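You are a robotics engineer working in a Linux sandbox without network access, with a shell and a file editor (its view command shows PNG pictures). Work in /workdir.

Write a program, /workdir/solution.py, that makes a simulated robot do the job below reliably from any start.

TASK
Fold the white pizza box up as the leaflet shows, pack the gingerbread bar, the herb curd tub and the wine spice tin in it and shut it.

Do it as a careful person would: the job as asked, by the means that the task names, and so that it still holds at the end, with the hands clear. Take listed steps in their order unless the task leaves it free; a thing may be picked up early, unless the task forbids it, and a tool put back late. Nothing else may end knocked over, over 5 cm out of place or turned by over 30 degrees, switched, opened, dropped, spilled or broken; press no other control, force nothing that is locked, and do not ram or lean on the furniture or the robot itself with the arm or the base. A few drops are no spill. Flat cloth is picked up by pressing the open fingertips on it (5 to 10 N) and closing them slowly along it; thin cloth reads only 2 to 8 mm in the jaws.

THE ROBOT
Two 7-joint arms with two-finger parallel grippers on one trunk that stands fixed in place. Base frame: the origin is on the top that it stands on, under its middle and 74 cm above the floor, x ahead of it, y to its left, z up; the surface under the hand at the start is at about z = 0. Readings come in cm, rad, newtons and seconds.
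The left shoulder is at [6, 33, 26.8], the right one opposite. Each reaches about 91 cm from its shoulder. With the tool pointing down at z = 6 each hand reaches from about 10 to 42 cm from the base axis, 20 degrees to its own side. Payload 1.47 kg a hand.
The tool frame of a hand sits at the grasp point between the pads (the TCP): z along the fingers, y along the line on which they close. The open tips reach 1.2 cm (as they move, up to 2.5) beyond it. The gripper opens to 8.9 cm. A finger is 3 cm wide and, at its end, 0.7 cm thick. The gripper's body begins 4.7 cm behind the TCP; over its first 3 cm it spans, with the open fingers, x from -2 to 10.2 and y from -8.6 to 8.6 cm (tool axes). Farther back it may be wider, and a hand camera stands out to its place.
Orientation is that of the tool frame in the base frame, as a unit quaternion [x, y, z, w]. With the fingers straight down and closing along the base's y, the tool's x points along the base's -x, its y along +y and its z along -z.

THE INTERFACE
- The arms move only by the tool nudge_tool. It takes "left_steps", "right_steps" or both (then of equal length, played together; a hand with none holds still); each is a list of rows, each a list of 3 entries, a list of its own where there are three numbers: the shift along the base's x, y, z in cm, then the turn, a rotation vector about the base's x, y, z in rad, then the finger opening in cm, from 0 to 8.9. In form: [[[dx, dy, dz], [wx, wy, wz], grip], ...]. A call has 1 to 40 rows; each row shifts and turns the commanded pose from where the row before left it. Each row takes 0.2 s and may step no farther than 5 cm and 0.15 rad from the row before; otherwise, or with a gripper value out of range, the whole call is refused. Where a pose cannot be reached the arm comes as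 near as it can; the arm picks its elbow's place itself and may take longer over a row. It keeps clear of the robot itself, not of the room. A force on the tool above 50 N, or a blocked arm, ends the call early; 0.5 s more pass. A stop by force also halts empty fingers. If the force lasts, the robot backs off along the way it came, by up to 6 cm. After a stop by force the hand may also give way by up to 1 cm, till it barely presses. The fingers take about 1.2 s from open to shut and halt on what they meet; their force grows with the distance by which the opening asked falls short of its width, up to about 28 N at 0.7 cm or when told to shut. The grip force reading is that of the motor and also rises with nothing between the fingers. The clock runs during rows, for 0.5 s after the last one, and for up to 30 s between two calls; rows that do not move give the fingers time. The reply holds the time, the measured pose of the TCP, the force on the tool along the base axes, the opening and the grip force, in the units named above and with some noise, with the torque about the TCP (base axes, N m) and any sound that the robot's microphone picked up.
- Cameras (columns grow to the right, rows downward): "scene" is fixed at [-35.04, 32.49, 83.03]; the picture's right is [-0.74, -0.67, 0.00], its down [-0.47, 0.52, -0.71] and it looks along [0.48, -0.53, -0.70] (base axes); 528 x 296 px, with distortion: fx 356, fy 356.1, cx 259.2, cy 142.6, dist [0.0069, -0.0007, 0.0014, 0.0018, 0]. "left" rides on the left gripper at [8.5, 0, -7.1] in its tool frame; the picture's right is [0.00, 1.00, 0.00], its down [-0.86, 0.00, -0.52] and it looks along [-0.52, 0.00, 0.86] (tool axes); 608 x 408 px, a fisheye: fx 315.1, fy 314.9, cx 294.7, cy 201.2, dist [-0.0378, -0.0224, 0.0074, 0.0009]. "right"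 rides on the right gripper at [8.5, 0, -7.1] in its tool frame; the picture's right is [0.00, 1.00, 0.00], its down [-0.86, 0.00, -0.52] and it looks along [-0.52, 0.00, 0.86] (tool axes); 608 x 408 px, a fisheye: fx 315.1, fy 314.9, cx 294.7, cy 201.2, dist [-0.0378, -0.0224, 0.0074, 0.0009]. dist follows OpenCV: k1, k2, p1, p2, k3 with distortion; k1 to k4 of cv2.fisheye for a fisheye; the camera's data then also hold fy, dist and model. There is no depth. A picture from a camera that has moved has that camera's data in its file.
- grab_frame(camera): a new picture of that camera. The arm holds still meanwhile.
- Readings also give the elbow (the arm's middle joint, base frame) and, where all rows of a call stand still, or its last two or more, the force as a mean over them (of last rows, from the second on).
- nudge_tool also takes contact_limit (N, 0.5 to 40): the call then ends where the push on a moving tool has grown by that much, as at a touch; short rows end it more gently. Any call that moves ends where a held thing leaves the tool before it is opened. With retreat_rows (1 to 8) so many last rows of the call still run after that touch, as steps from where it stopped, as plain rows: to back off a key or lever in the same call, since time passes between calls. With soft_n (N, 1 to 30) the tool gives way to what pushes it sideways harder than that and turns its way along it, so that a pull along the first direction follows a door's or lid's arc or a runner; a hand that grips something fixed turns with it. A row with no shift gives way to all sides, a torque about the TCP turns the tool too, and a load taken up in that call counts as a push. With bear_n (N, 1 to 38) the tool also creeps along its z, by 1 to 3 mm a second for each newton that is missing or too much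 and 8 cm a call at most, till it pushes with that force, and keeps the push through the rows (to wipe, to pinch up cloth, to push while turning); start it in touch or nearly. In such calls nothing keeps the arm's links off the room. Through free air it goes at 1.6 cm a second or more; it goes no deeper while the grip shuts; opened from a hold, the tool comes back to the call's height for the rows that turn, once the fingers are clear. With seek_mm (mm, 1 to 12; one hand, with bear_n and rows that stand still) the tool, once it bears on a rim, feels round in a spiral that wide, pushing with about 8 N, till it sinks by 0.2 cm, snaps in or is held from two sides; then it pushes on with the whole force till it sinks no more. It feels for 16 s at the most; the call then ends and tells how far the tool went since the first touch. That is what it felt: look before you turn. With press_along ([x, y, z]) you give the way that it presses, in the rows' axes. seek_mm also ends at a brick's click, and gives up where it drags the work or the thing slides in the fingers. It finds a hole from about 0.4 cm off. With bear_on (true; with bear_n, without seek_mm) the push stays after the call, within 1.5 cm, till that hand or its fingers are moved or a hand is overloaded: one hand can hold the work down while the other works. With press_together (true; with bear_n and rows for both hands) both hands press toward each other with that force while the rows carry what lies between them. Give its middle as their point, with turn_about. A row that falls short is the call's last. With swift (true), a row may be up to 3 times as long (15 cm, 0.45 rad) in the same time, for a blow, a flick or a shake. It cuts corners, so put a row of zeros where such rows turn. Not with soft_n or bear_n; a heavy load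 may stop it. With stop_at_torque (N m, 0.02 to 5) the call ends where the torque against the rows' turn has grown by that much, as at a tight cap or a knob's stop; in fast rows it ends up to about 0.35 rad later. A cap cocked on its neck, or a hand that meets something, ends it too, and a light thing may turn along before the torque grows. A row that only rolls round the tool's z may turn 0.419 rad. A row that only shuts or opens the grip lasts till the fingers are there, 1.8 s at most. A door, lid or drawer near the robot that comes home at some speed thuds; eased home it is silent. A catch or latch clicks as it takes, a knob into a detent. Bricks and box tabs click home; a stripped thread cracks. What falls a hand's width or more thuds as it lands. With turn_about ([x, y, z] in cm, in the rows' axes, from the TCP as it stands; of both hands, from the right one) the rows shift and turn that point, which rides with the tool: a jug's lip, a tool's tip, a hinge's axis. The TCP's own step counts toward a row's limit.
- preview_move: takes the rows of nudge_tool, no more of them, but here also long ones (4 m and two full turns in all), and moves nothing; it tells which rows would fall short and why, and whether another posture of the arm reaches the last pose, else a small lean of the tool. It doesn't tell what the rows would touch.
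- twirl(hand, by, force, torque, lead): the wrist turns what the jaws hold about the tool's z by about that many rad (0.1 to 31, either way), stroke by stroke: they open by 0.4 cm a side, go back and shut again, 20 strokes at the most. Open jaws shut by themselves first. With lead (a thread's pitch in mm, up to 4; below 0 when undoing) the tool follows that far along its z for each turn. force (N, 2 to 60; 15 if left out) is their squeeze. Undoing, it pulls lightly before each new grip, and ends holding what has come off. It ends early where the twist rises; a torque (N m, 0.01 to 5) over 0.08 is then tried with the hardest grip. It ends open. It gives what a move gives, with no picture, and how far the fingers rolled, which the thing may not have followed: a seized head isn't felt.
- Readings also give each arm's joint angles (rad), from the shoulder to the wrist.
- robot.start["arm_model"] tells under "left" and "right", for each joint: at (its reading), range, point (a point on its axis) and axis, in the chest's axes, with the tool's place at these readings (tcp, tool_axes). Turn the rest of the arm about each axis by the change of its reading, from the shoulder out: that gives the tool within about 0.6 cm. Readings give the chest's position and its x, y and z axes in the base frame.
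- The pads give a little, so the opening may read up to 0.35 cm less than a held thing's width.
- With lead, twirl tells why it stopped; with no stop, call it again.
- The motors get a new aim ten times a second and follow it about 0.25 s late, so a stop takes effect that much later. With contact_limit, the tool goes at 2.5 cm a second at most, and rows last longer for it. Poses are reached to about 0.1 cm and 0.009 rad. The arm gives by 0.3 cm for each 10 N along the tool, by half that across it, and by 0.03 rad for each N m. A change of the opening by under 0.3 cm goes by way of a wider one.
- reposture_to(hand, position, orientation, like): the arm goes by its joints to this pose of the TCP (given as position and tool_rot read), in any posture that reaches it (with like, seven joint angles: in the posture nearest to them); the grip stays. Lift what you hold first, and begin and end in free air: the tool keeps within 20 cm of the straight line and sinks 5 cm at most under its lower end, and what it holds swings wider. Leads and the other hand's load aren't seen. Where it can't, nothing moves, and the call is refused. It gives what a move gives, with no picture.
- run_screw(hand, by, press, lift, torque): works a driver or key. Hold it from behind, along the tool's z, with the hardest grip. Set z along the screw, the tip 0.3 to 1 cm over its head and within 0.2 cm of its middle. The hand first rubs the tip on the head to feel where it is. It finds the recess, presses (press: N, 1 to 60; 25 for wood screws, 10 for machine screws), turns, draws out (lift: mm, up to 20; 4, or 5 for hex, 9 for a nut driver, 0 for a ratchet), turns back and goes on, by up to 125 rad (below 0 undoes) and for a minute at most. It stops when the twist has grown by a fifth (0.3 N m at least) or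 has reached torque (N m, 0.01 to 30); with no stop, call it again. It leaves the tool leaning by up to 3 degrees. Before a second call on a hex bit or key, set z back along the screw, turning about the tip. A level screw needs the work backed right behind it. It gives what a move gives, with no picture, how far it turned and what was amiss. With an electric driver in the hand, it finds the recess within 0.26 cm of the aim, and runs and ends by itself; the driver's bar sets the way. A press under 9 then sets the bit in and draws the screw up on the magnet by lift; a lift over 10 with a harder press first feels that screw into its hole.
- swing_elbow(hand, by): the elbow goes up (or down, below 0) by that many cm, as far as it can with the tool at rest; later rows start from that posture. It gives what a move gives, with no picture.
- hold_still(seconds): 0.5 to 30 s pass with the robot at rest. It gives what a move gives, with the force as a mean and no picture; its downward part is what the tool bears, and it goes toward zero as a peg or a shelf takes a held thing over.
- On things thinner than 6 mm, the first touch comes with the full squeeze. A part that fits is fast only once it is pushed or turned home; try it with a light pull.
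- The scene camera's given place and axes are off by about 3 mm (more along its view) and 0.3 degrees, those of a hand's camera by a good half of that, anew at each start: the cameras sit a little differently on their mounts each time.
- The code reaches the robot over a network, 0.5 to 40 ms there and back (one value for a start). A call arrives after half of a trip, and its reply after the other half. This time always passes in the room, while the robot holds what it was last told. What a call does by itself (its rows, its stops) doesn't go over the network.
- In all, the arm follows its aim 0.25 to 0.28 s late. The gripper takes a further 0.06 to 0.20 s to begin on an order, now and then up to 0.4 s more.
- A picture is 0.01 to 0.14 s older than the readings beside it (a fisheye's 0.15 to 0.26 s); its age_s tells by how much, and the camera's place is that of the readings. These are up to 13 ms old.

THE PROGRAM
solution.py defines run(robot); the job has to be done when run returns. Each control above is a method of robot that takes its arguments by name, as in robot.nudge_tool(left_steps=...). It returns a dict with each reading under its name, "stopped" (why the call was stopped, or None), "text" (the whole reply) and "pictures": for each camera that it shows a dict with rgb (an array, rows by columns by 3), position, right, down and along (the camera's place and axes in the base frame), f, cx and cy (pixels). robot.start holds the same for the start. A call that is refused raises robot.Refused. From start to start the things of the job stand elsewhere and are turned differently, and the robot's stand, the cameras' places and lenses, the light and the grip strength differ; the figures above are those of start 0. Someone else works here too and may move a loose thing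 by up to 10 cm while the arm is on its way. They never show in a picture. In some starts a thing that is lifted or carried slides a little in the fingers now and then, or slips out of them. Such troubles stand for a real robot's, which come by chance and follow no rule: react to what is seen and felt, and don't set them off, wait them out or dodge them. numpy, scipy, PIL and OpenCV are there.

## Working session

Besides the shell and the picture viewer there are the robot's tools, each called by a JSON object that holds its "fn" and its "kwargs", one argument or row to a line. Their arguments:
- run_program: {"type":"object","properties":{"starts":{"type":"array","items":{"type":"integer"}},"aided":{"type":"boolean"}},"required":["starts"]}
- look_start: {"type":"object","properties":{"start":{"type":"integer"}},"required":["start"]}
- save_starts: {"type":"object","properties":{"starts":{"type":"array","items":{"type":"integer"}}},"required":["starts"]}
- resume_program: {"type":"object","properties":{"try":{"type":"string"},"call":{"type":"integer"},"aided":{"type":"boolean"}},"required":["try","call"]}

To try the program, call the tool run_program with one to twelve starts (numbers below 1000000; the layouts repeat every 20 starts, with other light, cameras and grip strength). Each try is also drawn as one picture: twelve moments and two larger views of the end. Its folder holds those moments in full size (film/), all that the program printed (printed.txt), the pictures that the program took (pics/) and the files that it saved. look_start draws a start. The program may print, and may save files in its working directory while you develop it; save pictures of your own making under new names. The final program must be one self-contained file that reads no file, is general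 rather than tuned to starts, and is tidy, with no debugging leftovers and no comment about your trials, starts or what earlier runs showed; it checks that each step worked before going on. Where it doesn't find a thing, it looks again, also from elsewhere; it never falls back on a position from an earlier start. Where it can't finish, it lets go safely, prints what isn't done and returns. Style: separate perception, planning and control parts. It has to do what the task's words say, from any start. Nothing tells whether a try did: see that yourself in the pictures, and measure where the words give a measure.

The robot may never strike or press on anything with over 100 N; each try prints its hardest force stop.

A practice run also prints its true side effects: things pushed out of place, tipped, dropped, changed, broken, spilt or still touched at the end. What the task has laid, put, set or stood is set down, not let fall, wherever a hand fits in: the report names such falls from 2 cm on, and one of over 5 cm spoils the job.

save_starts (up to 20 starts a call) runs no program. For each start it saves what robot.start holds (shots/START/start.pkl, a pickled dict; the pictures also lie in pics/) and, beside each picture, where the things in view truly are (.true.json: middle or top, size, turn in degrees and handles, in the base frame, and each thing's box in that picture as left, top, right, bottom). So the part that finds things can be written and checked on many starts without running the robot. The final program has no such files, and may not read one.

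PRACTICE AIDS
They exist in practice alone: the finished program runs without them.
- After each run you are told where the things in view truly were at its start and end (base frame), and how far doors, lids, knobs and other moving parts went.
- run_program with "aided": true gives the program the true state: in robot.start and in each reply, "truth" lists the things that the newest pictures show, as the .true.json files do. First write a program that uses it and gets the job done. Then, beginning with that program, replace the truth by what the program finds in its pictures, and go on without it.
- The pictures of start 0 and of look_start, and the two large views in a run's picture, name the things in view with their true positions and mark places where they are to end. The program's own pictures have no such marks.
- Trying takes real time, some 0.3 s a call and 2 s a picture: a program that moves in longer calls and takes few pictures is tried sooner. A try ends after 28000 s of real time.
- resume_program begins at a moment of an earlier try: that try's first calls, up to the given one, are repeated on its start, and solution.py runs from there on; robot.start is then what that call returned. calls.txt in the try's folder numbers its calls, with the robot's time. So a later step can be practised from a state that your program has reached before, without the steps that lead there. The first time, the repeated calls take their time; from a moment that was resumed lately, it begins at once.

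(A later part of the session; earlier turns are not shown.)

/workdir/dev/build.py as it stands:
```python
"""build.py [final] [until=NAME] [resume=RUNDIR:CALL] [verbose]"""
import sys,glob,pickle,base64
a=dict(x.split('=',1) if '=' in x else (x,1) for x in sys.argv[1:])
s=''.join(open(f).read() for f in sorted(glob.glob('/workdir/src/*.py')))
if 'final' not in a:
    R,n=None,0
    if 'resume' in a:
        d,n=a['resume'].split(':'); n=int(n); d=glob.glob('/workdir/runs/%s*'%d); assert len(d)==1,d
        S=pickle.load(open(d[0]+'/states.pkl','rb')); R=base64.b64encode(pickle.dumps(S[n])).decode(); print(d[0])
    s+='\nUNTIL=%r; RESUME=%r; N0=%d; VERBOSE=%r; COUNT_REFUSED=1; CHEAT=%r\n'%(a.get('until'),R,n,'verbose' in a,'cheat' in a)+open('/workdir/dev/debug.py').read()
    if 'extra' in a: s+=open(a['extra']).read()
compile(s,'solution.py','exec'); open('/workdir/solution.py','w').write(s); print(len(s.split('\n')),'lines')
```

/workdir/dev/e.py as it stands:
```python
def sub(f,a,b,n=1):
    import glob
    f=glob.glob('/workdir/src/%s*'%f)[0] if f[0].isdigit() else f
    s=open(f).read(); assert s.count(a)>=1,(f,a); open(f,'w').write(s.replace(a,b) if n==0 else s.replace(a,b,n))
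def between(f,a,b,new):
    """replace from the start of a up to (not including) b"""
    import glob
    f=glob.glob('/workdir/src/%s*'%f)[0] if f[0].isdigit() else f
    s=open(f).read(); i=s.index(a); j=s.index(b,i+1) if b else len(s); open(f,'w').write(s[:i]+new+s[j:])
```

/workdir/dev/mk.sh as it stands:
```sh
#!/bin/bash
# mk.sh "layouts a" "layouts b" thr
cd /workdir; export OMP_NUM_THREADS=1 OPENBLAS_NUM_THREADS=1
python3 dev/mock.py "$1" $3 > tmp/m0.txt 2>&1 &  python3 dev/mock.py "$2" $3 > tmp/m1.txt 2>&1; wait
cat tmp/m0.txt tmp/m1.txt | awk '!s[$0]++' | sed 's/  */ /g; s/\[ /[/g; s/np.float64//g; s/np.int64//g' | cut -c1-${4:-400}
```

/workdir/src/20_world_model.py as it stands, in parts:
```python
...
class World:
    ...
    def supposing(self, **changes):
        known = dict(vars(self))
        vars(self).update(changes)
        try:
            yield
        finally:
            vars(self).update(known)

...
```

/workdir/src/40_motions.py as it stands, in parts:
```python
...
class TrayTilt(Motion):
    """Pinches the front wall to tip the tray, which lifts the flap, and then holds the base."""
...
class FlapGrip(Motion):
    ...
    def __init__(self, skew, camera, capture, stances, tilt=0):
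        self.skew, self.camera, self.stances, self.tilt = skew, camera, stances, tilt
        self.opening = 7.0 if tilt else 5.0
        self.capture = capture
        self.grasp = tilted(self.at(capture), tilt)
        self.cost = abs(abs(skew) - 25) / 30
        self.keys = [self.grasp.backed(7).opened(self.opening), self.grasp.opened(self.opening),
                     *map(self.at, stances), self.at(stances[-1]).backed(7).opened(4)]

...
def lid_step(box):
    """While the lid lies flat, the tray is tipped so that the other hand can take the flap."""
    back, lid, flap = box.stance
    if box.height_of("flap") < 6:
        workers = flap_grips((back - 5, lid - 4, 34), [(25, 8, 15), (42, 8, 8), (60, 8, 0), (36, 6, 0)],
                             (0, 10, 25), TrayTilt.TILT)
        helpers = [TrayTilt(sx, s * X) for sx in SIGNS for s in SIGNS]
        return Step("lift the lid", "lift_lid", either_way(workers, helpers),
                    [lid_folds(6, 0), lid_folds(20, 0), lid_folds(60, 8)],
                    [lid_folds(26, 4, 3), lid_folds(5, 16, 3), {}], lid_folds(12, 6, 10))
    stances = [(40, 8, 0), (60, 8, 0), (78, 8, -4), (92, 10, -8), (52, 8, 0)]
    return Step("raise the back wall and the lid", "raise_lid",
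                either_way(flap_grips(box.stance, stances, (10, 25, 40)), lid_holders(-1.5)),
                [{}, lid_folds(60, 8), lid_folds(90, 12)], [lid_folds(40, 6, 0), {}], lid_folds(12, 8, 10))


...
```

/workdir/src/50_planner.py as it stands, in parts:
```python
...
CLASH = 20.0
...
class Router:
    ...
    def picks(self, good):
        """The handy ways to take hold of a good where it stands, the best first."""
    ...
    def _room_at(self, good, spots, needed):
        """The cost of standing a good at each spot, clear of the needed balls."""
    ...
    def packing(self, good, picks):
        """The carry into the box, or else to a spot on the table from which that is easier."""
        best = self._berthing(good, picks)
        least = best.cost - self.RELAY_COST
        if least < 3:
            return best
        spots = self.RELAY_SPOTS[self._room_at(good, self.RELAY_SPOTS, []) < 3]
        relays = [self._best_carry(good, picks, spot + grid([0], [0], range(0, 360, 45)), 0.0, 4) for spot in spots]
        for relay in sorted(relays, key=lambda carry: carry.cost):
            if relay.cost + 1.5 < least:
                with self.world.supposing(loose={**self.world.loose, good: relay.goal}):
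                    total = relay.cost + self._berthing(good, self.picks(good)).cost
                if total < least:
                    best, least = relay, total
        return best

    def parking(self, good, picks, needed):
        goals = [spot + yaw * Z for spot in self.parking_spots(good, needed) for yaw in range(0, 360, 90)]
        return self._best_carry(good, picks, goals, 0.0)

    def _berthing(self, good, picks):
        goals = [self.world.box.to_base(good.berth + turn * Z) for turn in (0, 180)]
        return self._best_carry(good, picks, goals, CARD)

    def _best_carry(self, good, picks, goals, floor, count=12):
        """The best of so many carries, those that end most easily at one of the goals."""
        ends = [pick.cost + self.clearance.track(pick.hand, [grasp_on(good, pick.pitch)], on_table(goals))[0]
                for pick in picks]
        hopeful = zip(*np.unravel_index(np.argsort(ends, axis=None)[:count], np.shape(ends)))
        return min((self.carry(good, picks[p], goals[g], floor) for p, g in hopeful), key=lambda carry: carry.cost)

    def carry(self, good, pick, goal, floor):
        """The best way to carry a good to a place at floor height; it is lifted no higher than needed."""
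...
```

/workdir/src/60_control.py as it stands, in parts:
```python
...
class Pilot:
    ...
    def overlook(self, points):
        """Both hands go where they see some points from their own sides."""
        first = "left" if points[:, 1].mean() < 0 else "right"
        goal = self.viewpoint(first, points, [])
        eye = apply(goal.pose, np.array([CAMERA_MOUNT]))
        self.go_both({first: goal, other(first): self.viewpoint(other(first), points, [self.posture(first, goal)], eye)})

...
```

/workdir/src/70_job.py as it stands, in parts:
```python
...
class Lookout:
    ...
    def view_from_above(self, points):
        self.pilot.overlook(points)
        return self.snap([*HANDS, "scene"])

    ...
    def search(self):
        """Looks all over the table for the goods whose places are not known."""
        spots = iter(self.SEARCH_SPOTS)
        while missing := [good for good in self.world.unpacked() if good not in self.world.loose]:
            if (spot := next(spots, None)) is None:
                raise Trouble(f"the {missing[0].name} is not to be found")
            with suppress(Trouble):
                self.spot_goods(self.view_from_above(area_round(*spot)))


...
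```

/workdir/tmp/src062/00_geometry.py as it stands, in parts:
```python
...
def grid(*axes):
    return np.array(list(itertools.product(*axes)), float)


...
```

```bash
cd /workdir && cat dev/e.py && cat > tmp/ed.py <<'EOF'
exec(open('dev/e.py').read())
between('50', '''        spots = self.RELAY_SPOTS[self._room_at''', '''    def parking(self, good''', '''        spots = self.RELAY_SPOTS[self._room_at(good, self.RELAY_SPOTS, []) < 3]
        for count in (4, 50):
            relays = [self._best_carry(good, picks, spot + grid([0], [0], range(0, 360, 30)), 0.0, count)
                      for spot in spots]
            for relay in sorted(relays, key=lambda carry: carry.cost):
                if relay.cost + 1.5 < least:
                    with self.world.supposing(loose={**self.world.loose, good: relay.goal}):
                        total = relay.cost + self._berthing(good, self.picks(good)).cost
                    if total < least:
                        best, least = relay, total
            if least < CLASH:
                break
        return best

''')
sub('40', '''                             (0, 10, 25), TrayTilt.TILT)''', '''                             (0, 10, 25, 40), TrayTilt.TILT)''')
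sub('40', '''        self.cost = abs(abs(skew) - 25) / 30
''', '''        self.cost = abs(abs(skew) - 25) / 30 + 2 * (tilt > 0 and abs(skew) > 25)
''')
sub('70', '''        self.pilot.overlook(points)
        return''', '''        with suppress(Trouble):
            self.pilot.overlook(points)
        return''')
EOF
python3 tmp/ed.py && sed -n '/def packing/,/def _berthing/p' src/50* && dev/mk.sh "(10,)" "(16,)" 8 300
```

```text
def sub(f,a,b,n=1):
    import glob
    f=glob.glob('/workdir/src/%s*'%f)[0] if f[0].isdigit() else f
    s=open(f).read(); assert s.count(a)>=1,(f,a); open(f,'w').write(s.replace(a,b) if n==0 else s.replace(a,b,n))
def between(f,a,b,new):
    """replace from the start of a up to (not including) b"""
    import glob
    f=glob.glob('/workdir/src/%s*'%f)[0] if f[0].isdigit() else f
    s=open(f).read(); i=s.index(a); j=s.index(b,i+1) if b else len(s); open(f,'w').write(s[:i]+new+s[j:])
    def packing(self, good, picks):
        """The carry into the box, or else to a spot on the table from which that is easier."""
        best = self._berthing(good, picks)
        least = best.cost - self.RELAY_COST
        if least < 3:
            return best
        spots = self.RELAY_SPOTS[self._room_at(good, self.RELAY_SPOTS, []) < 3]
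        for count in (4, 50):
            relays = [self._best_carry(good, picks, spot + grid([0], [0], range(0, 360, 30)), 0.0, count)
                      for spot in spots]
            for relay in sorted(relays, key=lambda carry: carry.cost):
                if relay.cost + 1.5 < least:
                    with self.world.supposing(loose={**self.world.loose, good: relay.goal}):
                        total = relay.cost + self._berthing(good, self.picks(good)).cost
                    if total < least:
                        best, least = relay, total
            if least < CLASH:
                break
        return best

    def parking(self, good, picks, needed):
        goals = [spot + yaw * Z for spot in self.parking_spots(good, needed) for yaw in range(0, 360, 90)]
        return self._best_carry(good, picks, goals, 0.0)

    def _berthing(self, good, picks):
 carry 10 gingerbread bar 9 Pick(cost=(4.151590378826651), hand='right', turn=(180), pitch=-24) [8. -57.2] box [34. 20. 195.] to [24.5 -6.8 3.1] strain 2.7 ok True j7 [-2.8 -2.8 -2.6 -2.3 -2. ] leaf 2.7(9, 9) wall 1.5(0, 20) mast 15.1(24, 18) ped 1.3(17, 21) box 3.8 other 151.7 wrist 15.5 load 8.5 g
10 157s v2 sight 0.94 0.90 peelR3 sideL1 >26,0,150(0) peelR3 sideR2 wL:34,52(1) >34,24,135(0) earL0 earL1 earR0 earR1 peelL0 >34,28,150(0) rontL1 lidR4 lidR2 lidR1 wingR1 >34,20,195(0) wingR1 pkR0 gR:24,-6(9) pkR0 gR:35,15(3) pkR1 hR:30,21(3) pkR1 wL:36,23(2) lidL0 flapL0 lidR0
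 lift the lid [22. 16. 165.] lying [3.7, 3.9, 0.0]
 right FlapGrip tip[-2. 29.4 11.7] cam[-0.8 -0.5 -0.5] own 2.5 box 17.1(k2 b2) c [0. 0.8 0.5 1.5 0. 0.3 0. ] leaf 3.1 mast 13.6 ped 1.8 tab 9.3 j5 [0.7 0.9 0.9 0.8 0.8 1. 0.8] j6 [1.6 1.4 1.3 1.3 1.3 1.4 1.6] j7 [-0.5 -0.5 -0.3 0.1 0.4 -0.4 -0.4] 
 left TrayTilt tip[-4.5 -8.3 1.6] cam[-1. 0. -0.2] own 0.0 box 1.3(k1 b5) c [0. 0. 0.4 2.2] leaf 1.7 mast 16.1 ped 5.2 tab 3.9 j5 [0. 0. 0.5 -0.1] j6 [1. 0.6 0.7 0.4] j7 [0.1 0.1 -0.5 0.7] 
 hands 9.8 arms 9.3 ((4), (8)) ((3), (20))
16 111s v5 sight 0.97 0.88 >16,16,180(1) peelL1 >18,16,165(2) sideL3 hL:46,52(1) >24,16,165(0) peelR1 sideR3 >18,12,150(1) earL3 wL:34,56(1) >30,28,135(0) earL3 earR0 >24,16,165(0) earR1 peelL1 rontL4 >22,16,165(0) lidR10 >24,16,165(0) lidR3 >16,4,180(0) lidR1 >16,16,270(0) wingL2 wingL3 pkR0 gL:20,
```

```bash
cd /workdir && python3 dev/build.py && (nohup dev/mk.sh "(0,1,2,3,4,5,6,7,8,9,11,12,13,14,15,17,18,19)" "()" 8 420 > tmp/mockall.txt 2>&1 &) ; cat dev/lg.sh; cat dev/debug.py | head -150
```

```text
2687 lines
#!/bin/bash
# compact log: one line per step
for r in /workdir/runs/$1*; do basename $r; python3 - $r/log.txt <<'P'
import sys,re
o=''
for l in open(sys.argv[1]):
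    l=re.sub(r' +',' ',l.strip()); n,_,t=l.partition(' '); t=t.replace('[ ','[').replace(' ]',']')
    if t.startswith('=='): o+='\n'+n+' '+re.sub(r' t\d+$','',t[3:]).replace(' the','').replace('fold in ','').replace('fold ','')[:22]+':'
    elif t.startswith('saw'):
        t=re.sub(r'^saw \[[^]]*\]','',t); t=re.sub(r' err \[-?0\.[0-4]? -?0\.[0-4]? -?0\.\d?\]','',t)
        t=re.sub(r' \w+=(-?\d+)\((-?\d+)\??\)',lambda m:(' '+m[0].split('=')[0].strip()+m[2]) if abs(int(m[1])-int(m[2]))<7 else m[0],t); o+=t
    elif t.startswith('STOP'): pass
    elif t.startswith('slide'): o+=' >'+re.sub(r'slide (\w):\w+ (\w:\w+ )?to ','',t).replace('. ',' ')
    elif t.startswith('carry'): o+=' '+re.sub(r'carry \w+ (\w+ )?(bar|tub|tin)','carry',t).split(' err')[0].replace('. ',' ')
    else: o+=' '+re.sub(r'Could not .*?, as ','X ',t).split('; the commanded')[0].split(' (the readings')[0].split('Not done')[0][:130]
print(o)
P
done


# ---------------------------------------------------------------- DEBUG TAIL
import pickle as _pk, time as _time, builtins as _bi, traceback as _tb, base64 as _b64
np.set_printoptions(precision=1,suppress=True,linewidth=220)
_log=open('log.txt','w'); _all=open('all.txt','w'); _states={}
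def log(*a):
    _bi.print('#%d'%SPY.n,*a,file=_log,flush=True); _bi.print('>>>',*a,file=_all,flush=True)
def print(*a): _bi.print(*a); log('!!',*a)
def _ab(n): return ''.join(w[0] for w in n.split()).upper()+('d' if n=='lid' else '')
class Spy:
    def __init__(s,robot):
        s.r=robot; s.n=N0; s.T={}; s.fresh=[]; s.start=dict(robot.start); s.Refused=robot.Refused; s.job=None; s.grabs=0; s.still=set(); s.note(robot.start)
    def note(s,r):
        if 'truth' in r:
            s.fresh=[]
            for t in r['truth']:
                n=t['name'].replace('white pizza box ','').replace('white pizza box','box').replace('lid wing','wing').replace('lid flap','flap')
                s.T[n]=t; s.fresh.append(n)
    def angles(s): return ' '.join('%s=%.0f'%(_ab(n),s.T[n]['now']) for n in PANELS if n in s.fresh and abs(s.T[n].get('now',0))>.9)
    def place(s,n='box'): return vec(*s.T[n]['centre'][:2],s.T[n]['yaw'])
    def __getattr__(s,name):
        def call(**k):
            try: r=getattr(s.r,name)(**k)
            except s.Refused as e:
                s.n+=COUNT_REFUSED; log('REFUSED',name,str(e)[:160]); raise
            s.n+=1; o=''
            if name=='grab_frame': s.grabs+=1; r['pictures'][k['camera']]['grab']=s.grabs
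            elif name!='hold_still': s.still=set()
            s.note(r); s.still|=set(s.fresh)
            if name!='grab_frame':
                box=s.job.world.box; F=box.frame if box is not None else np.eye(4)
                for h in HANDS:
                    if h+'_steps' in k or k.get('hand')==h or length(np.array(r[h+'_ft_force']))>3:
                        P=np.linalg.inv(F)@pose(Rotation.from_quat(r[h+'_tool_rot']).as_matrix(),r[h+'_position']); w=r[h+'_width']
                        o+=' %s(%.2f %.2f %.2f) w%.2f F(%.0f %.0f %.0f)'%(h[0].upper(),*(P[:3,3]+P[:3,2]*finger_length(w)),w,*(np.array(r[h+'_ft_force'])@F[:3,:3]))
                        if name=='reposture_to': o+=' q'+str(np.array(r[h+'_joint angles']))
                extra=[l for l in r['text'].split('\n') if not re.match(r'(left|right|time_s|chest)[_ :]',l)]
                if 'box' in s.T and box is not None:
                    d=s.place()-box.place; o+=' d(%.1f %.1f %.0f)'%(*(d@F[:3,:3])[:2],wrap(d[2]))
                _bi.print('#%d %.0f %s%s'%(s.n,r['time_s'],name[:3],o),s.angles() if name=='nudge_tool' else '',' '.join(extra)[:150],file=_all,flush=True)
                if r['stopped'] and 'contact_limit' not in k: log('STOP',str(r['stopped'])[:110])
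            return r
        return call
def _wrap(cls,name):
    def deco(f):
        old=getattr(cls,name); setattr(cls,name,lambda self,*a,**k:f(old,self,*a,**k))
    return deco
def _snapshot(job):
    w=job.world
    _states[SPY.n]=dict(box=tuple(w.box),loose={g.name:p for g,p in w.loose.items()},packed={g.name:p for g,p in w.packed.items()},table=w.room.table,leaflet=w.room.leaflet,
        left=len(job.tasks),start={k:SPY.start[k] for k in('arm_model','chest position')})
    _pk.dump(_states,open('states.pkl','wb'))
class _Enough(BaseException): pass
@_wrap(Job,'attempt')
def _(old,self,step,later):
    _snapshot(self)
    if UNTIL and UNTIL in step.name: raise _Enough
    log('==',step.name,'t%.0f'%self.hands.reading['time_s']); r=old(self,step,later)
    if not r: log('NOT felt right')
    return r
@_wrap(Job,'pack')
def _(old,self,good):
    _snapshot(self)
    if UNTIL=='pack': raise _Enough
    log('== pack',good.name); old(self,good); log('  at',self.world.packed[good])
@_wrap(Stager,'plan')
def _(old,self,step,later,may,*a):
    p=old(self,step,later,may,*a)
    d=lambda cast:' '.join(h[0].upper()+':'+type(m).__name__ for h,m in cast)
    if p.slide: log('  slide',d(p.slide.cast),'to',p.slide.places[-1],'c%.1f+%.1f'%(p.slide.cost,p.cost-p.slide.cost),[g.name for g in p.in_the_way] or '')
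    elif p.cost>4 or p.in_the_way or VERBOSE: log('  cast',d(p.cast),'c%.1f'%p.cost,[g.name for g in p.in_the_way] or '')
    return p
@_wrap(Work,'take')
def _(old,self,good,c):
    p=c.grasp.pose[:2,3]
    log('  carry',good.name,c.pick.hand,c.pick.turn,c.pick.pitch,'c%.1f'%c.cost,p,'to',c.goal,('true %s'%SPY.place(good.name)) if good.name in SPY.T else '')
    return old(self,good,c)
@_wrap(Pilot,'_follow')
def _(old,self,hand,routes):
    if routes[0].cost>8: log('  route',hand,'c%.1f'%routes[0].cost)
    return old(self,hand,routes)
_data=[]
@_wrap(Lookout,'views')
def _(old,self,pictures):
    pictures=list(pictures); SPY.shot=dict(cams=[{k:v for k,v in p.items() if k!='rgb'} for p in pictures],joints={h:(self.hands.joints(h),self.hands.width(h)) for h in HANDS})
    return old(self,pictures)
def _dump(kind,w,was,**k):
    if 1:
        _data.append(dict(kind=kind,n=SPY.n,**SPY.shot,box=tuple(was),loose={g.name:p for g,p in w.loose.items()},packed={g.name:p for g,p in w.packed.items()},table=w.room.table,leaflet=w.room.leaflet,
            truth=(SPY.place() if 'box' in SPY.T else w.box.place,{n:SPY.T[n]['now'] for n in PANELS if n in SPY.T and 'now' in SPY.T[n]}),fresh=set(SPY.still),**k))
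        _pk.dump(_data,open('data.pkl','wb'))
@_wrap(Lookout,'inspect')
def _(old,self,outcomes=({},),doubts=(),*a):
    was=self.world.box
    try: old(self,outcomes,doubts,*a)
    except Trouble as t:
        if not CHEAT or 'look as' not in str(t): _dump('failed',self.world,was,outcomes=outcomes,doubts=doubts); raise
        log('  NO FIT'); self.world.box=Box(SPY.place(),was.folded(outcomes[0]).angles)
    _dump('inspect',self.world,was,outcomes=outcomes,doubts=doubts)
    b=self.world.box; o='  saw %s'%b.place+(' q%.2f'%SPY.q if SPY.q<.22 else '')
    if length((b.place-was.place)[:2])>.7 or abs(b.place[2]-was.place[2])>1.5: o+=' moved %s'%(b.place-was.place)
    d=0*Z
    if 'box' in SPY.T:
        d=b.place-SPY.place(); d[2]=wrap(d[2])
        if length(d[:2])>.35 or abs(d[2])>1: o+=' err %s'%d
    for n in PANELS:
        t=SPY.T.get(n,{}).get('now')
        if n in doubts or (t is not None and n in SPY.still and abs(t-b.angles[n])>10): o+=' %s=%.0f'%(_ab(n),b.angles[n])+('' if t is None else '(%.0f%s)'%(t,'' if n in SPY.still else '?'))
    log(o)
    if CHEAT: self.world.box=Box(b.place-d*(length(d[:2])>.6 or abs(d[2])>2),{**b.angles,**{n:SPY.T[n]['now'] for n in PANELS if all(m in SPY.still for g in ([n],)+tuple(g for g in(FRONT,LID_CHAIN) if n in g) for m in g) and 'now' in SPY.T[n]}})
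@_wrap(BoxFit,'best')
def _(old,self,guesses,doubts):
    b=old(self,guesses,doubts); SPY.fit=b; SPY.q=self.quality(b); return b
@_wrap(Lookout,'confirm_box')
def _(old,self):
    try: old(self)
    finally:
        _dump('confirm',self.world,self.world.box); d=SPY.fit.place-self.world.box.place
        if length(d[:2])>.5 or abs(d[2])>1.5 or SPY.q<.15: log('  confirm',d,'q%.2f'%SPY.q)
_JobInit=Job.__init__
def _init(self,robot):
    _JobInit(self,robot); SPY.job=self
Job.__init__=_init
if RESUME:
    _S=_pk.loads(_b64.b64decode(RESUME))
    def _survey(self):
        w=self.world; G={g.name:g for g in GOODS}
        w.box=Box(*_S['box']); w.loose={G[n]:p for n,p in _S['loose'].items()}; w.packed={G[n]:p for n,p in _S['packed'].items()}
        w.room.table=_S['table']; w.room.leaflet=_S['leaflet']; SPY.job.tasks=SPY.job.tasks[-_S['left']:]
    Lookout.survey=_survey
_run=run
def run(robot):
    global SPY
    SPY=Spy(robot); t0=_time.time()
    if RESUME: SPY.start.update(_S['start'])
    try: _run(SPY)
    except _Enough: log('enough')
    except Exception: log(_tb.format_exc()); raise
    log('END cpu %.0f real %.0f'%(_time.process_time(),_time.time()-t0),SPY.angles())
```

{"fn": "run_program", "kwargs": {
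  "starts": [2,16],
  "aided": true
}}

```text
start 2: the program ran to its end; ended at 1211 s after 680 calls; force stops 0; side effects: none; picture: runs/063_start2/film.png
truly, at the start (base frame, cm): white pizza box middle [17.8, -14.2, 0.2], turned 142.0 degrees; gingerbread bar middle [11.6, -58.3, 1.0], turned -127.0 degrees; white pizza box inside top [17.7, -14.3, 0.3], turned 142.0 degrees; herb curd tub middle [2.7, 11.5, 1.3], turned 141.0 degrees; wine spice tin middle [28.0, 12.2, 1.1], turned 5.0 degrees; leaflet middle [46.0, -11.0, 13.3], turned -96.0 degrees; white pizza box left front ear middle [33.0, -11.8, 0.2], turned to -0.0 degrees (shut 90.0, open 0.0); white pizza box inner wall middle [27.9, -1.1, 0.2], turned to 0.0 degrees (shut 90.0, open 0.0); white pizza box wall top middle [26.3, -3.3, 0.2], turned to -0.0 degrees (shut 90.0, open 0.0); white pizza box front wall middle [24.6, -5.4, 0.2], turned to -0.0 degrees (shut 90.0, open 0.0); white pizza box left side middle [26.1, -20.7, 0.2], turned to 0.0 degrees (shut 90.0, open 0.0); white pizza box right front ear middle [16.3, 1.2, 0.2], turned to -0.0 degrees (shut 90.0, open 0.0); white pizza box left back ear middle [19.4, -29.3, 0.2], turned to 0.0 degrees (shut 90.0, open 0.0); white pizza box left lid wing middle [11.9, -37.4, 0.2], turned to 0.0 degrees (shut 90.0, open 0.0)
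truly, at the end (base frame, cm): white pizza box inside top [25.9, 9.8, 0.3], turned -177.0 degrees; white pizza box wall top middle [25.5, 18.3, 5.0], turned to 81.2 degrees (shut 90.0, open 0.0); white pizza box lid flap middle [25.6, 17.5, 3.2], turned to 88.2 degrees (shut 90.0, open 0.0); white pizza box front wall middle [25.5, 18.6, 2.6], turned to 89.5 degrees (shut 90.0, open 0.0); white pizza box inner wall middle [25.5, 17.9, 2.7], turned to 97.8 degrees (shut 90.0, open 0.0); white pizza box lid middle [26.0, 9.3, 5.1], turned to 91.4 degrees (shut 90.0, open 0.0); white pizza box back wall middle [26.3, 1.2, 2.6], turned to 87.8 degrees (shut 90.0, open 0.0); leaflet middle [46.0, -11.0, 13.3], turned -96.0 degrees; white pizza box left side middle [34.0, 10.3, 2.6], turned to 91.2 degrees (shut 90.0, open 0.0); white pizza box right side middle [17.8, 9.5, 2.6], turned to 91.2 degrees (shut 90.0, open 0.0)
truly, parts that move: white pizza box left front ear turns from 90 (shut) to 0 (open) degrees: -0 at the start, -78.9 to 163.8 on the way, 89.6 at the end; white pizza box inner wall turns from 90 (shut) to 0 (open) degrees: 0 at the start, 0 to 107.6 on the way, 97.8 at the end; white pizza box wall top turns from 90 (shut) to 0 (open) degrees: -0 at the start, -0 to 96.9 on the way, 81.2 at the end; white pizza box front wall turns from 90 (shut) to 0 (open) degrees: -0 at the start, -0.1 to 90.6 on the way, 89.5 at the end; white pizza box left side turns from 90 (shut) to 0 (open) degrees: 0 at the start, 0 to 161.6 on the way, 91.2 at the end; white pizza box right front ear turns from 90 (shut) to 0 (open) degrees: -0 at the start, -77.8 to 161.7 on the way, 89.6 at the end; white pizza box left back ear turns from 90 (shut) to 0 (open) degrees: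 0 at the start, -78.9 to 158 on the way, 89.5 at the end; white pizza box left lid wing turns from 90 (shut) to 0 (open) degrees: 0 at the start, 0 to 123.9 on the way, 88.3 at the end

start 16: the program ran to its end; ended at 1863 s after 987 calls; force stops 0; side effects: none; picture: runs/063_start16/film.png
truly, at the start (base frame, cm): white pizza box middle [14.2, 15.1, 0.2], turned 163.0 degrees; gingerbread bar middle [16.2, -23.5, 1.0], turned 6.0 degrees; white pizza box inside top [14.2, 14.9, 0.3], turned 163.0 degrees; herb curd tub middle [38.8, 29.8, 1.3], turned -42.0 degrees; wine spice tin middle [29.6, 45.1, 1.1], turned 87.0 degrees; leaflet middle [43.5, 0.2, 13.3], turned -103.0 degrees; white pizza box left side middle [24.3, 12.0, 0.2], turned to 0.0 degrees (shut 90.0, open 0.0); white pizza box left front ear middle [27.6, 22.7, 0.2], turned to -0.0 degrees (shut 90.0, open 0.0); white pizza box left back ear middle [21.1, 1.4, 0.2], turned to 0.0 degrees (shut 90.0, open 0.0); white pizza box inner wall middle [19.0, 30.9, 0.2], turned to 0.0 degrees (shut 90.0, open 0.0); white pizza box wall top middle [18.2, 28.3, 0.2], turned to -0.0 degrees (shut 90.0, open 0.0); white pizza box left lid wing middle [17.0, -8.7, 0.2], turned to 0.0 degrees (shut 90.0, open 0.0); white pizza box front wall middle [17.4, 25.7, 0.2], turned to -0.0 degrees (shut 90.0, open 0.0); white pizza box back wall middle [11.0, 4.5, 0.2], turned to -0.0 degrees (shut 90.0, open 0.0)
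truly, at the end (base frame, cm): white pizza box middle [15.3, 16.5, 0.2], turned -103.0 degrees; wine spice tin middle [12.6, 20.7, 1.4], turned 44.0 degrees; white pizza box lid middle [19.7, 15.5, 5.6], turned to 122.9 degrees (shut 90.0, open 0.0); white pizza box right lid wing middle [17.3, 8.6, 4.0], turned to 105.6 degrees (shut 90.0, open 0.0); white pizza box right back ear middle [19.1, 7.6, 2.6], turned to 172.0 degrees (shut 90.0, open 0.0); white pizza box lid flap middle [10.7, 17.5, 6.7], turned to 59.0 degrees (shut 90.0, open 0.0); white pizza box left lid wing middle [20.5, 22.7, 4.0], turned to 105.6 degrees (shut 90.0, open 0.0); white pizza box right side middle [13.5, 8.5, 2.6], turned to 88.5 degrees (shut 90.0, open 0.0); leaflet middle [43.5, 0.2, 13.3], turned -103.0 degrees; white pizza box left side middle [17.1, 24.5, 2.6], turned to 88.5 degrees (shut 90.0, open 0.0); white pizza box left back ear middle [22.6, 22.8, 2.6], turned to 172.0 degrees (shut 90.0, open 0.0); white pizza box back wall middle [25.5, 14.1, 1.7], turned to 40.2 degrees (shut 90.0, open 0.0); white pizza box wall top middle [7.2, 18.3, 5.0], turned to 82.2 degrees (shut 90.0, open 0.0); white pizza box inner wall middle [7.5, 18.3, 2.7], turned to 96.9 degrees (shut 90.0, open 0.0); white pizza box front wall middle [6.8, 18.4, 2.6], turned to 89.5 degrees (shut 90.0, open 0.0)
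truly, parts that move: white pizza box left side turns from 90 (shut) to 0 (open) degrees: 0 at the start, 0 to 161 on the way, 88.5 at the end; white pizza box left front ear turns from 90 (shut) to 0 (open) degrees: -0 at the start, -78.5 to 164.3 on the way, 90 at the end; white pizza box left back ear turns from 90 (shut) to 0 (open) degrees: 0 at the start, -78.5 to 172 on the way, 172 at the end; white pizza box inner wall turns from 90 (shut) to 0 (open) degrees: 0 at the start, 0 to 107.9 on the way, 96.9 at the end; white pizza box wall top turns from 90 (shut) to 0 (open) degrees: -0 at the start, -0 to 97.1 on the way, 82.2 at the end; white pizza box left lid wing turns from 90 (shut) to 0 (open) degrees: 0 at the start, 0 to 123.4 on the way, 105.6 at the end; white pizza box front wall turns from 90 (shut) to 0 (open) degrees: -0 at the start, -0 to 90.6 on the way, 89.5 at the end; white pizza box back wall turns from 90 (shut) to 0 (open) degrees: -0 at the start, -4.9 to 90.5 on the way, 40.2 at the end
Could not crease the lid and fold in the flap, as the box has been moved.
Could not pack the herb curd tub, as the fingers did not close on the herb curd tub.
Stopped, as tucking the lid in does not succeed. Not done: tucking the lid in, pressing the lid shut.
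```

```bash
cd /workdir && dev/lg.sh 063; tail -3 runs/063_start2/log.txt;  tail -3 runs/063_start16/log.txt; cat tmp/mockall.txt | cut -c1-330
```

```text
063_start16
 moved [0.4 -0.6 -0.5]
#13 lift left side: >[16 16 180.] c1.3+0.9 moved [0.4 0.4 -5.5] LS20
#57 up left side: >[18 16 165.] c2.1+3.0 moved [-1.2 0. 7.] cast L:SideFold R:Press c24.7 >[18 16 165.] c1.9+3.0 moved [-1.2 0. 6.5] cast L:SideFold R:Press c24.7 >[18 16 165.] c1.9+3.0 moved [-0.9 -0.1 5.] cast L:SideFold R:Press c24.2 >[18 16 165.] c1.8+3.0 moved [-0.9 -0.1 4.8] cast L:SideFold R:Press c24.2 LS92 LFE-40 LBE-40
#152 lift right side: >[24 16 165.] c2.0+2.6 ['herb curd tub'] carry left 60 0 c1.1 [38.8 29.7] to [50 52 90.] true [38.8 29.8 -42.] >[24 16 165.] c0.0+0.6 RS17
#222 up right side: cast R:SideFold L:Press c5.2 RS91 RFE-38 RBE-38
#248 left front ear: >[18 12 150.] c0.3+2.7 LS84 LFE84
#286 right front ear: >[20 -4 165.] c2.8+2.7 ['gingerbread bar'] carry left 180 -24 c2.4 [17 -23.6] to [34 -40 270.] true [16.2 -23.5 6.] >[20 -4 165.] c0.8+2.7 RS87 RFE81
#352 left back ear: >[22 16 165.] c0.0+1.8 confirm [-0.5 0. 0.2] q0.27 LS88 LBE80
#391 right back ear: RS87 RBE80
#412 lift front wall: FW0 WT13 IW6
#440 roll front wall into i: >[22 12 165.] c0.0+2.8 FW90 WT=92(82) IW97
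#487 lift lid: cast R:FlapGrip L:TrayTilt c6.5 BW15 Ld4 F8
#521 raise back wall and li: cast R:FlapGrip L:Press c9.6 BW31 Ld5 F1
#548 crease lid and flap: >[28 20 165.] c0.3+1.7 confirm [0.1 0.1 -3.2] q0.28 !! X the box has been moved. NOT felt right
#584 crease lid and flap: BW29 Ld17 F59
#611 left wing: >[16 16 270.] c2.1+0.2 BW31 Ld15 LW64
#656 right wing: >[12 16 270.] c0.0+1.2 route right c45.0 BW27 Ld17 RW63
#696 pack gingerbread bar: carry right 0 12 c3.5 [34 -39.5] to [16.9 16.2 449.2] true [33.9 -39.8 90.] err [0.2 0.3 -1.5] at [0.2 4.9 -176.5]
#725 pack herb curd tub: carry left 60 24 c2.3 [50.3 52.5] to [24 36 0.] true [50 52 -12.] confirm [0. 0.5 0.8] q0.40 carry right 120 -12 c4.3 [24.4 35.7] to [9.7 12.7 449.] true [24.2 36 -73.] !! X the fingers did not close on the herb curd tub. >[18 16 255.] c0.8+2.4 carry right 30 0 c3.1 [22.6 29.8] to [15 13.9 434.] true [22.6 29.8 -72.] err [0.3 0.2 -1.2] at [3.3 -2.5 -253.8]
#812 pack wine spice tin: cast R:Berthing c4.2 carry left 120 -24 c3.7 [30 44.3] to [17 20.1 433.8] true [29.6 45.1 87.] err [0.3 0.2 -1.2] at [-3.4 -2.3 -253.8]
#835 lower lid with its win: >[16 16 255.] c0.0+4.4 err [0.3 0.2 -1.2] cast L:WingPeg R:WingPeg c5.7 moved [-0.5 -0.2 2.8] BW35 Ld109 F58 LBE=80(172) RBE=83(172)
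#876 tuck in flap: BW40 Ld122 F59 LW=88(105) LBE=80(172) RW=88(105) RBE=83(172)
#899 tuck in flap: BW40 Ld123 F59 LW=88(106) LBE=80(172) RW=88(106) RBE=83(172)
#921 tuck in flap: cast L:FlapFinger R:LidFinger c4.4 BW40 Ld123 F59 LW=88(106) LBE=80(172) RW=88(106) RBE=83(172)
#943 tuck in flap: cast L:FlapFinger R:LidFinger c4.1 BW40 Ld122 F59 LW=88(104) LBE=80(172) RW=88(104) RBE=83(172)
#965 tuck in flap: cast L:FlapFinger R:LidFinger c6.3 BW40 Ld123 F59 LW=88(106) LBE=80(172) RW=88(106) RBE=83(172) !! Stopped, as tucking the lid in does not succeed.  END cpu 303 real 1792 FW=90 WT=82 IW=97 BW=40 Ld=123 F=59 LS=88 LW=106 LBE=172 RS=88 RW=106 RBE=172
063_start2

#13 lift left side: cast R:Peel L:Press c4.8 LS21
#38 up left side: cast R:SideFold L:Press c4.3 LS93 LFE-42 LBE-42
#66 lift right side: >[26 16 165.] c2.3+2.5 ['wine spice tin'] carry right 0 0 c1.0 [27.8 12.1] to [46 24 0.] true [28 12.2 5.] >[26 16 165.] c0.3+0.5 RS16
#140 up right side: RS92 RFE-39 RBE-39
#167 left front ear: LS88 LFE84
#187 right front ear: >[24 -4 165.] c0.3+1.7 RS87 RFE83
#225 left back ear: >[26 8 150.] c0.1+0.6 LS89 LBE81
#263 right back ear: RS86 RBE86
#283 lift front wall: FW1 WT4 IW=6(15)
#309 roll front wall into i: FW90 WT=88(81) IW98
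#338 lift lid: >[22 4 180.] c0.0+0.1 moved [0. 1.2 -0.5] BW15 Ld3 F9
#389 raise back wall and li: BW31 Ld4 F-0
#416 crease lid and flap: BW35 Ld16 F58
#443 left wing: >[16 -4 270.] c0.0+0.2 BW35 Ld16 LW64
#486 right wing: BW36 Ld14 RW64
#511 pack gingerbread bar: carry right 180 24 c5.4 [10.9 -58.9] to [20.7 -3.7 449.8] true [11.6 -58.3 -127.] at [0. 4.6 -179.8]
#538 pack herb curd tub: carry right 30 24 c3.5 [3.2 11.8] to [13.8 -7 449.8] true [2.7 11.5 141.] at [3.2 -2.3 -270.]
#564 pack wine spice tin: >[26 12 180.] c0.0+1.3 carry left 0 0 c2.3 [46.3 24.1] to [29.2 14.5 360.] true [46.2 24 5.] at [-3.4 -2.4 -180.]
#607 lower lid with its win: moved [0. -1.7 2.5] BW85 Ld65 F57
#628 tuck in flap: moved [0.1 -0.7 0.2] BW88 Ld89 F90 NOT felt right
#648 press lid shut: BW88 Ld91
#664 press lid shut: BW88 Ld91 END cpu 189 real 1169 FW=90 WT=81 IW=98 BW=88 Ld=91 F=88 LS=91 RS=91
#664 == press the lid shut t1193
#680   saw [ 25.9   9.8 182.8] BW=88(88) Ld=90(91)
#680 END cpu 189 real 1169 FW=90 WT=81 IW=98 BW=88 Ld=91 F=88 LS=91 RS=91
#987   saw [ 15.2  16.4 256.8] BW=41(40) Ld=123(123) F=59(59) LW=88(106) LBE=80(172) RW=88(106) RBE=83(172)
#987 !! Stopped, as tucking the lid in does not succeed. Not done: tucking the lid in, pressing the lid shut.
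#987 END cpu 303 real 1792 FW=90 WT=82 IW=97 BW=40 Ld=123 F=59 LS=88 LW=106 LBE=172 RS=88 RW=106 RBE=172
```

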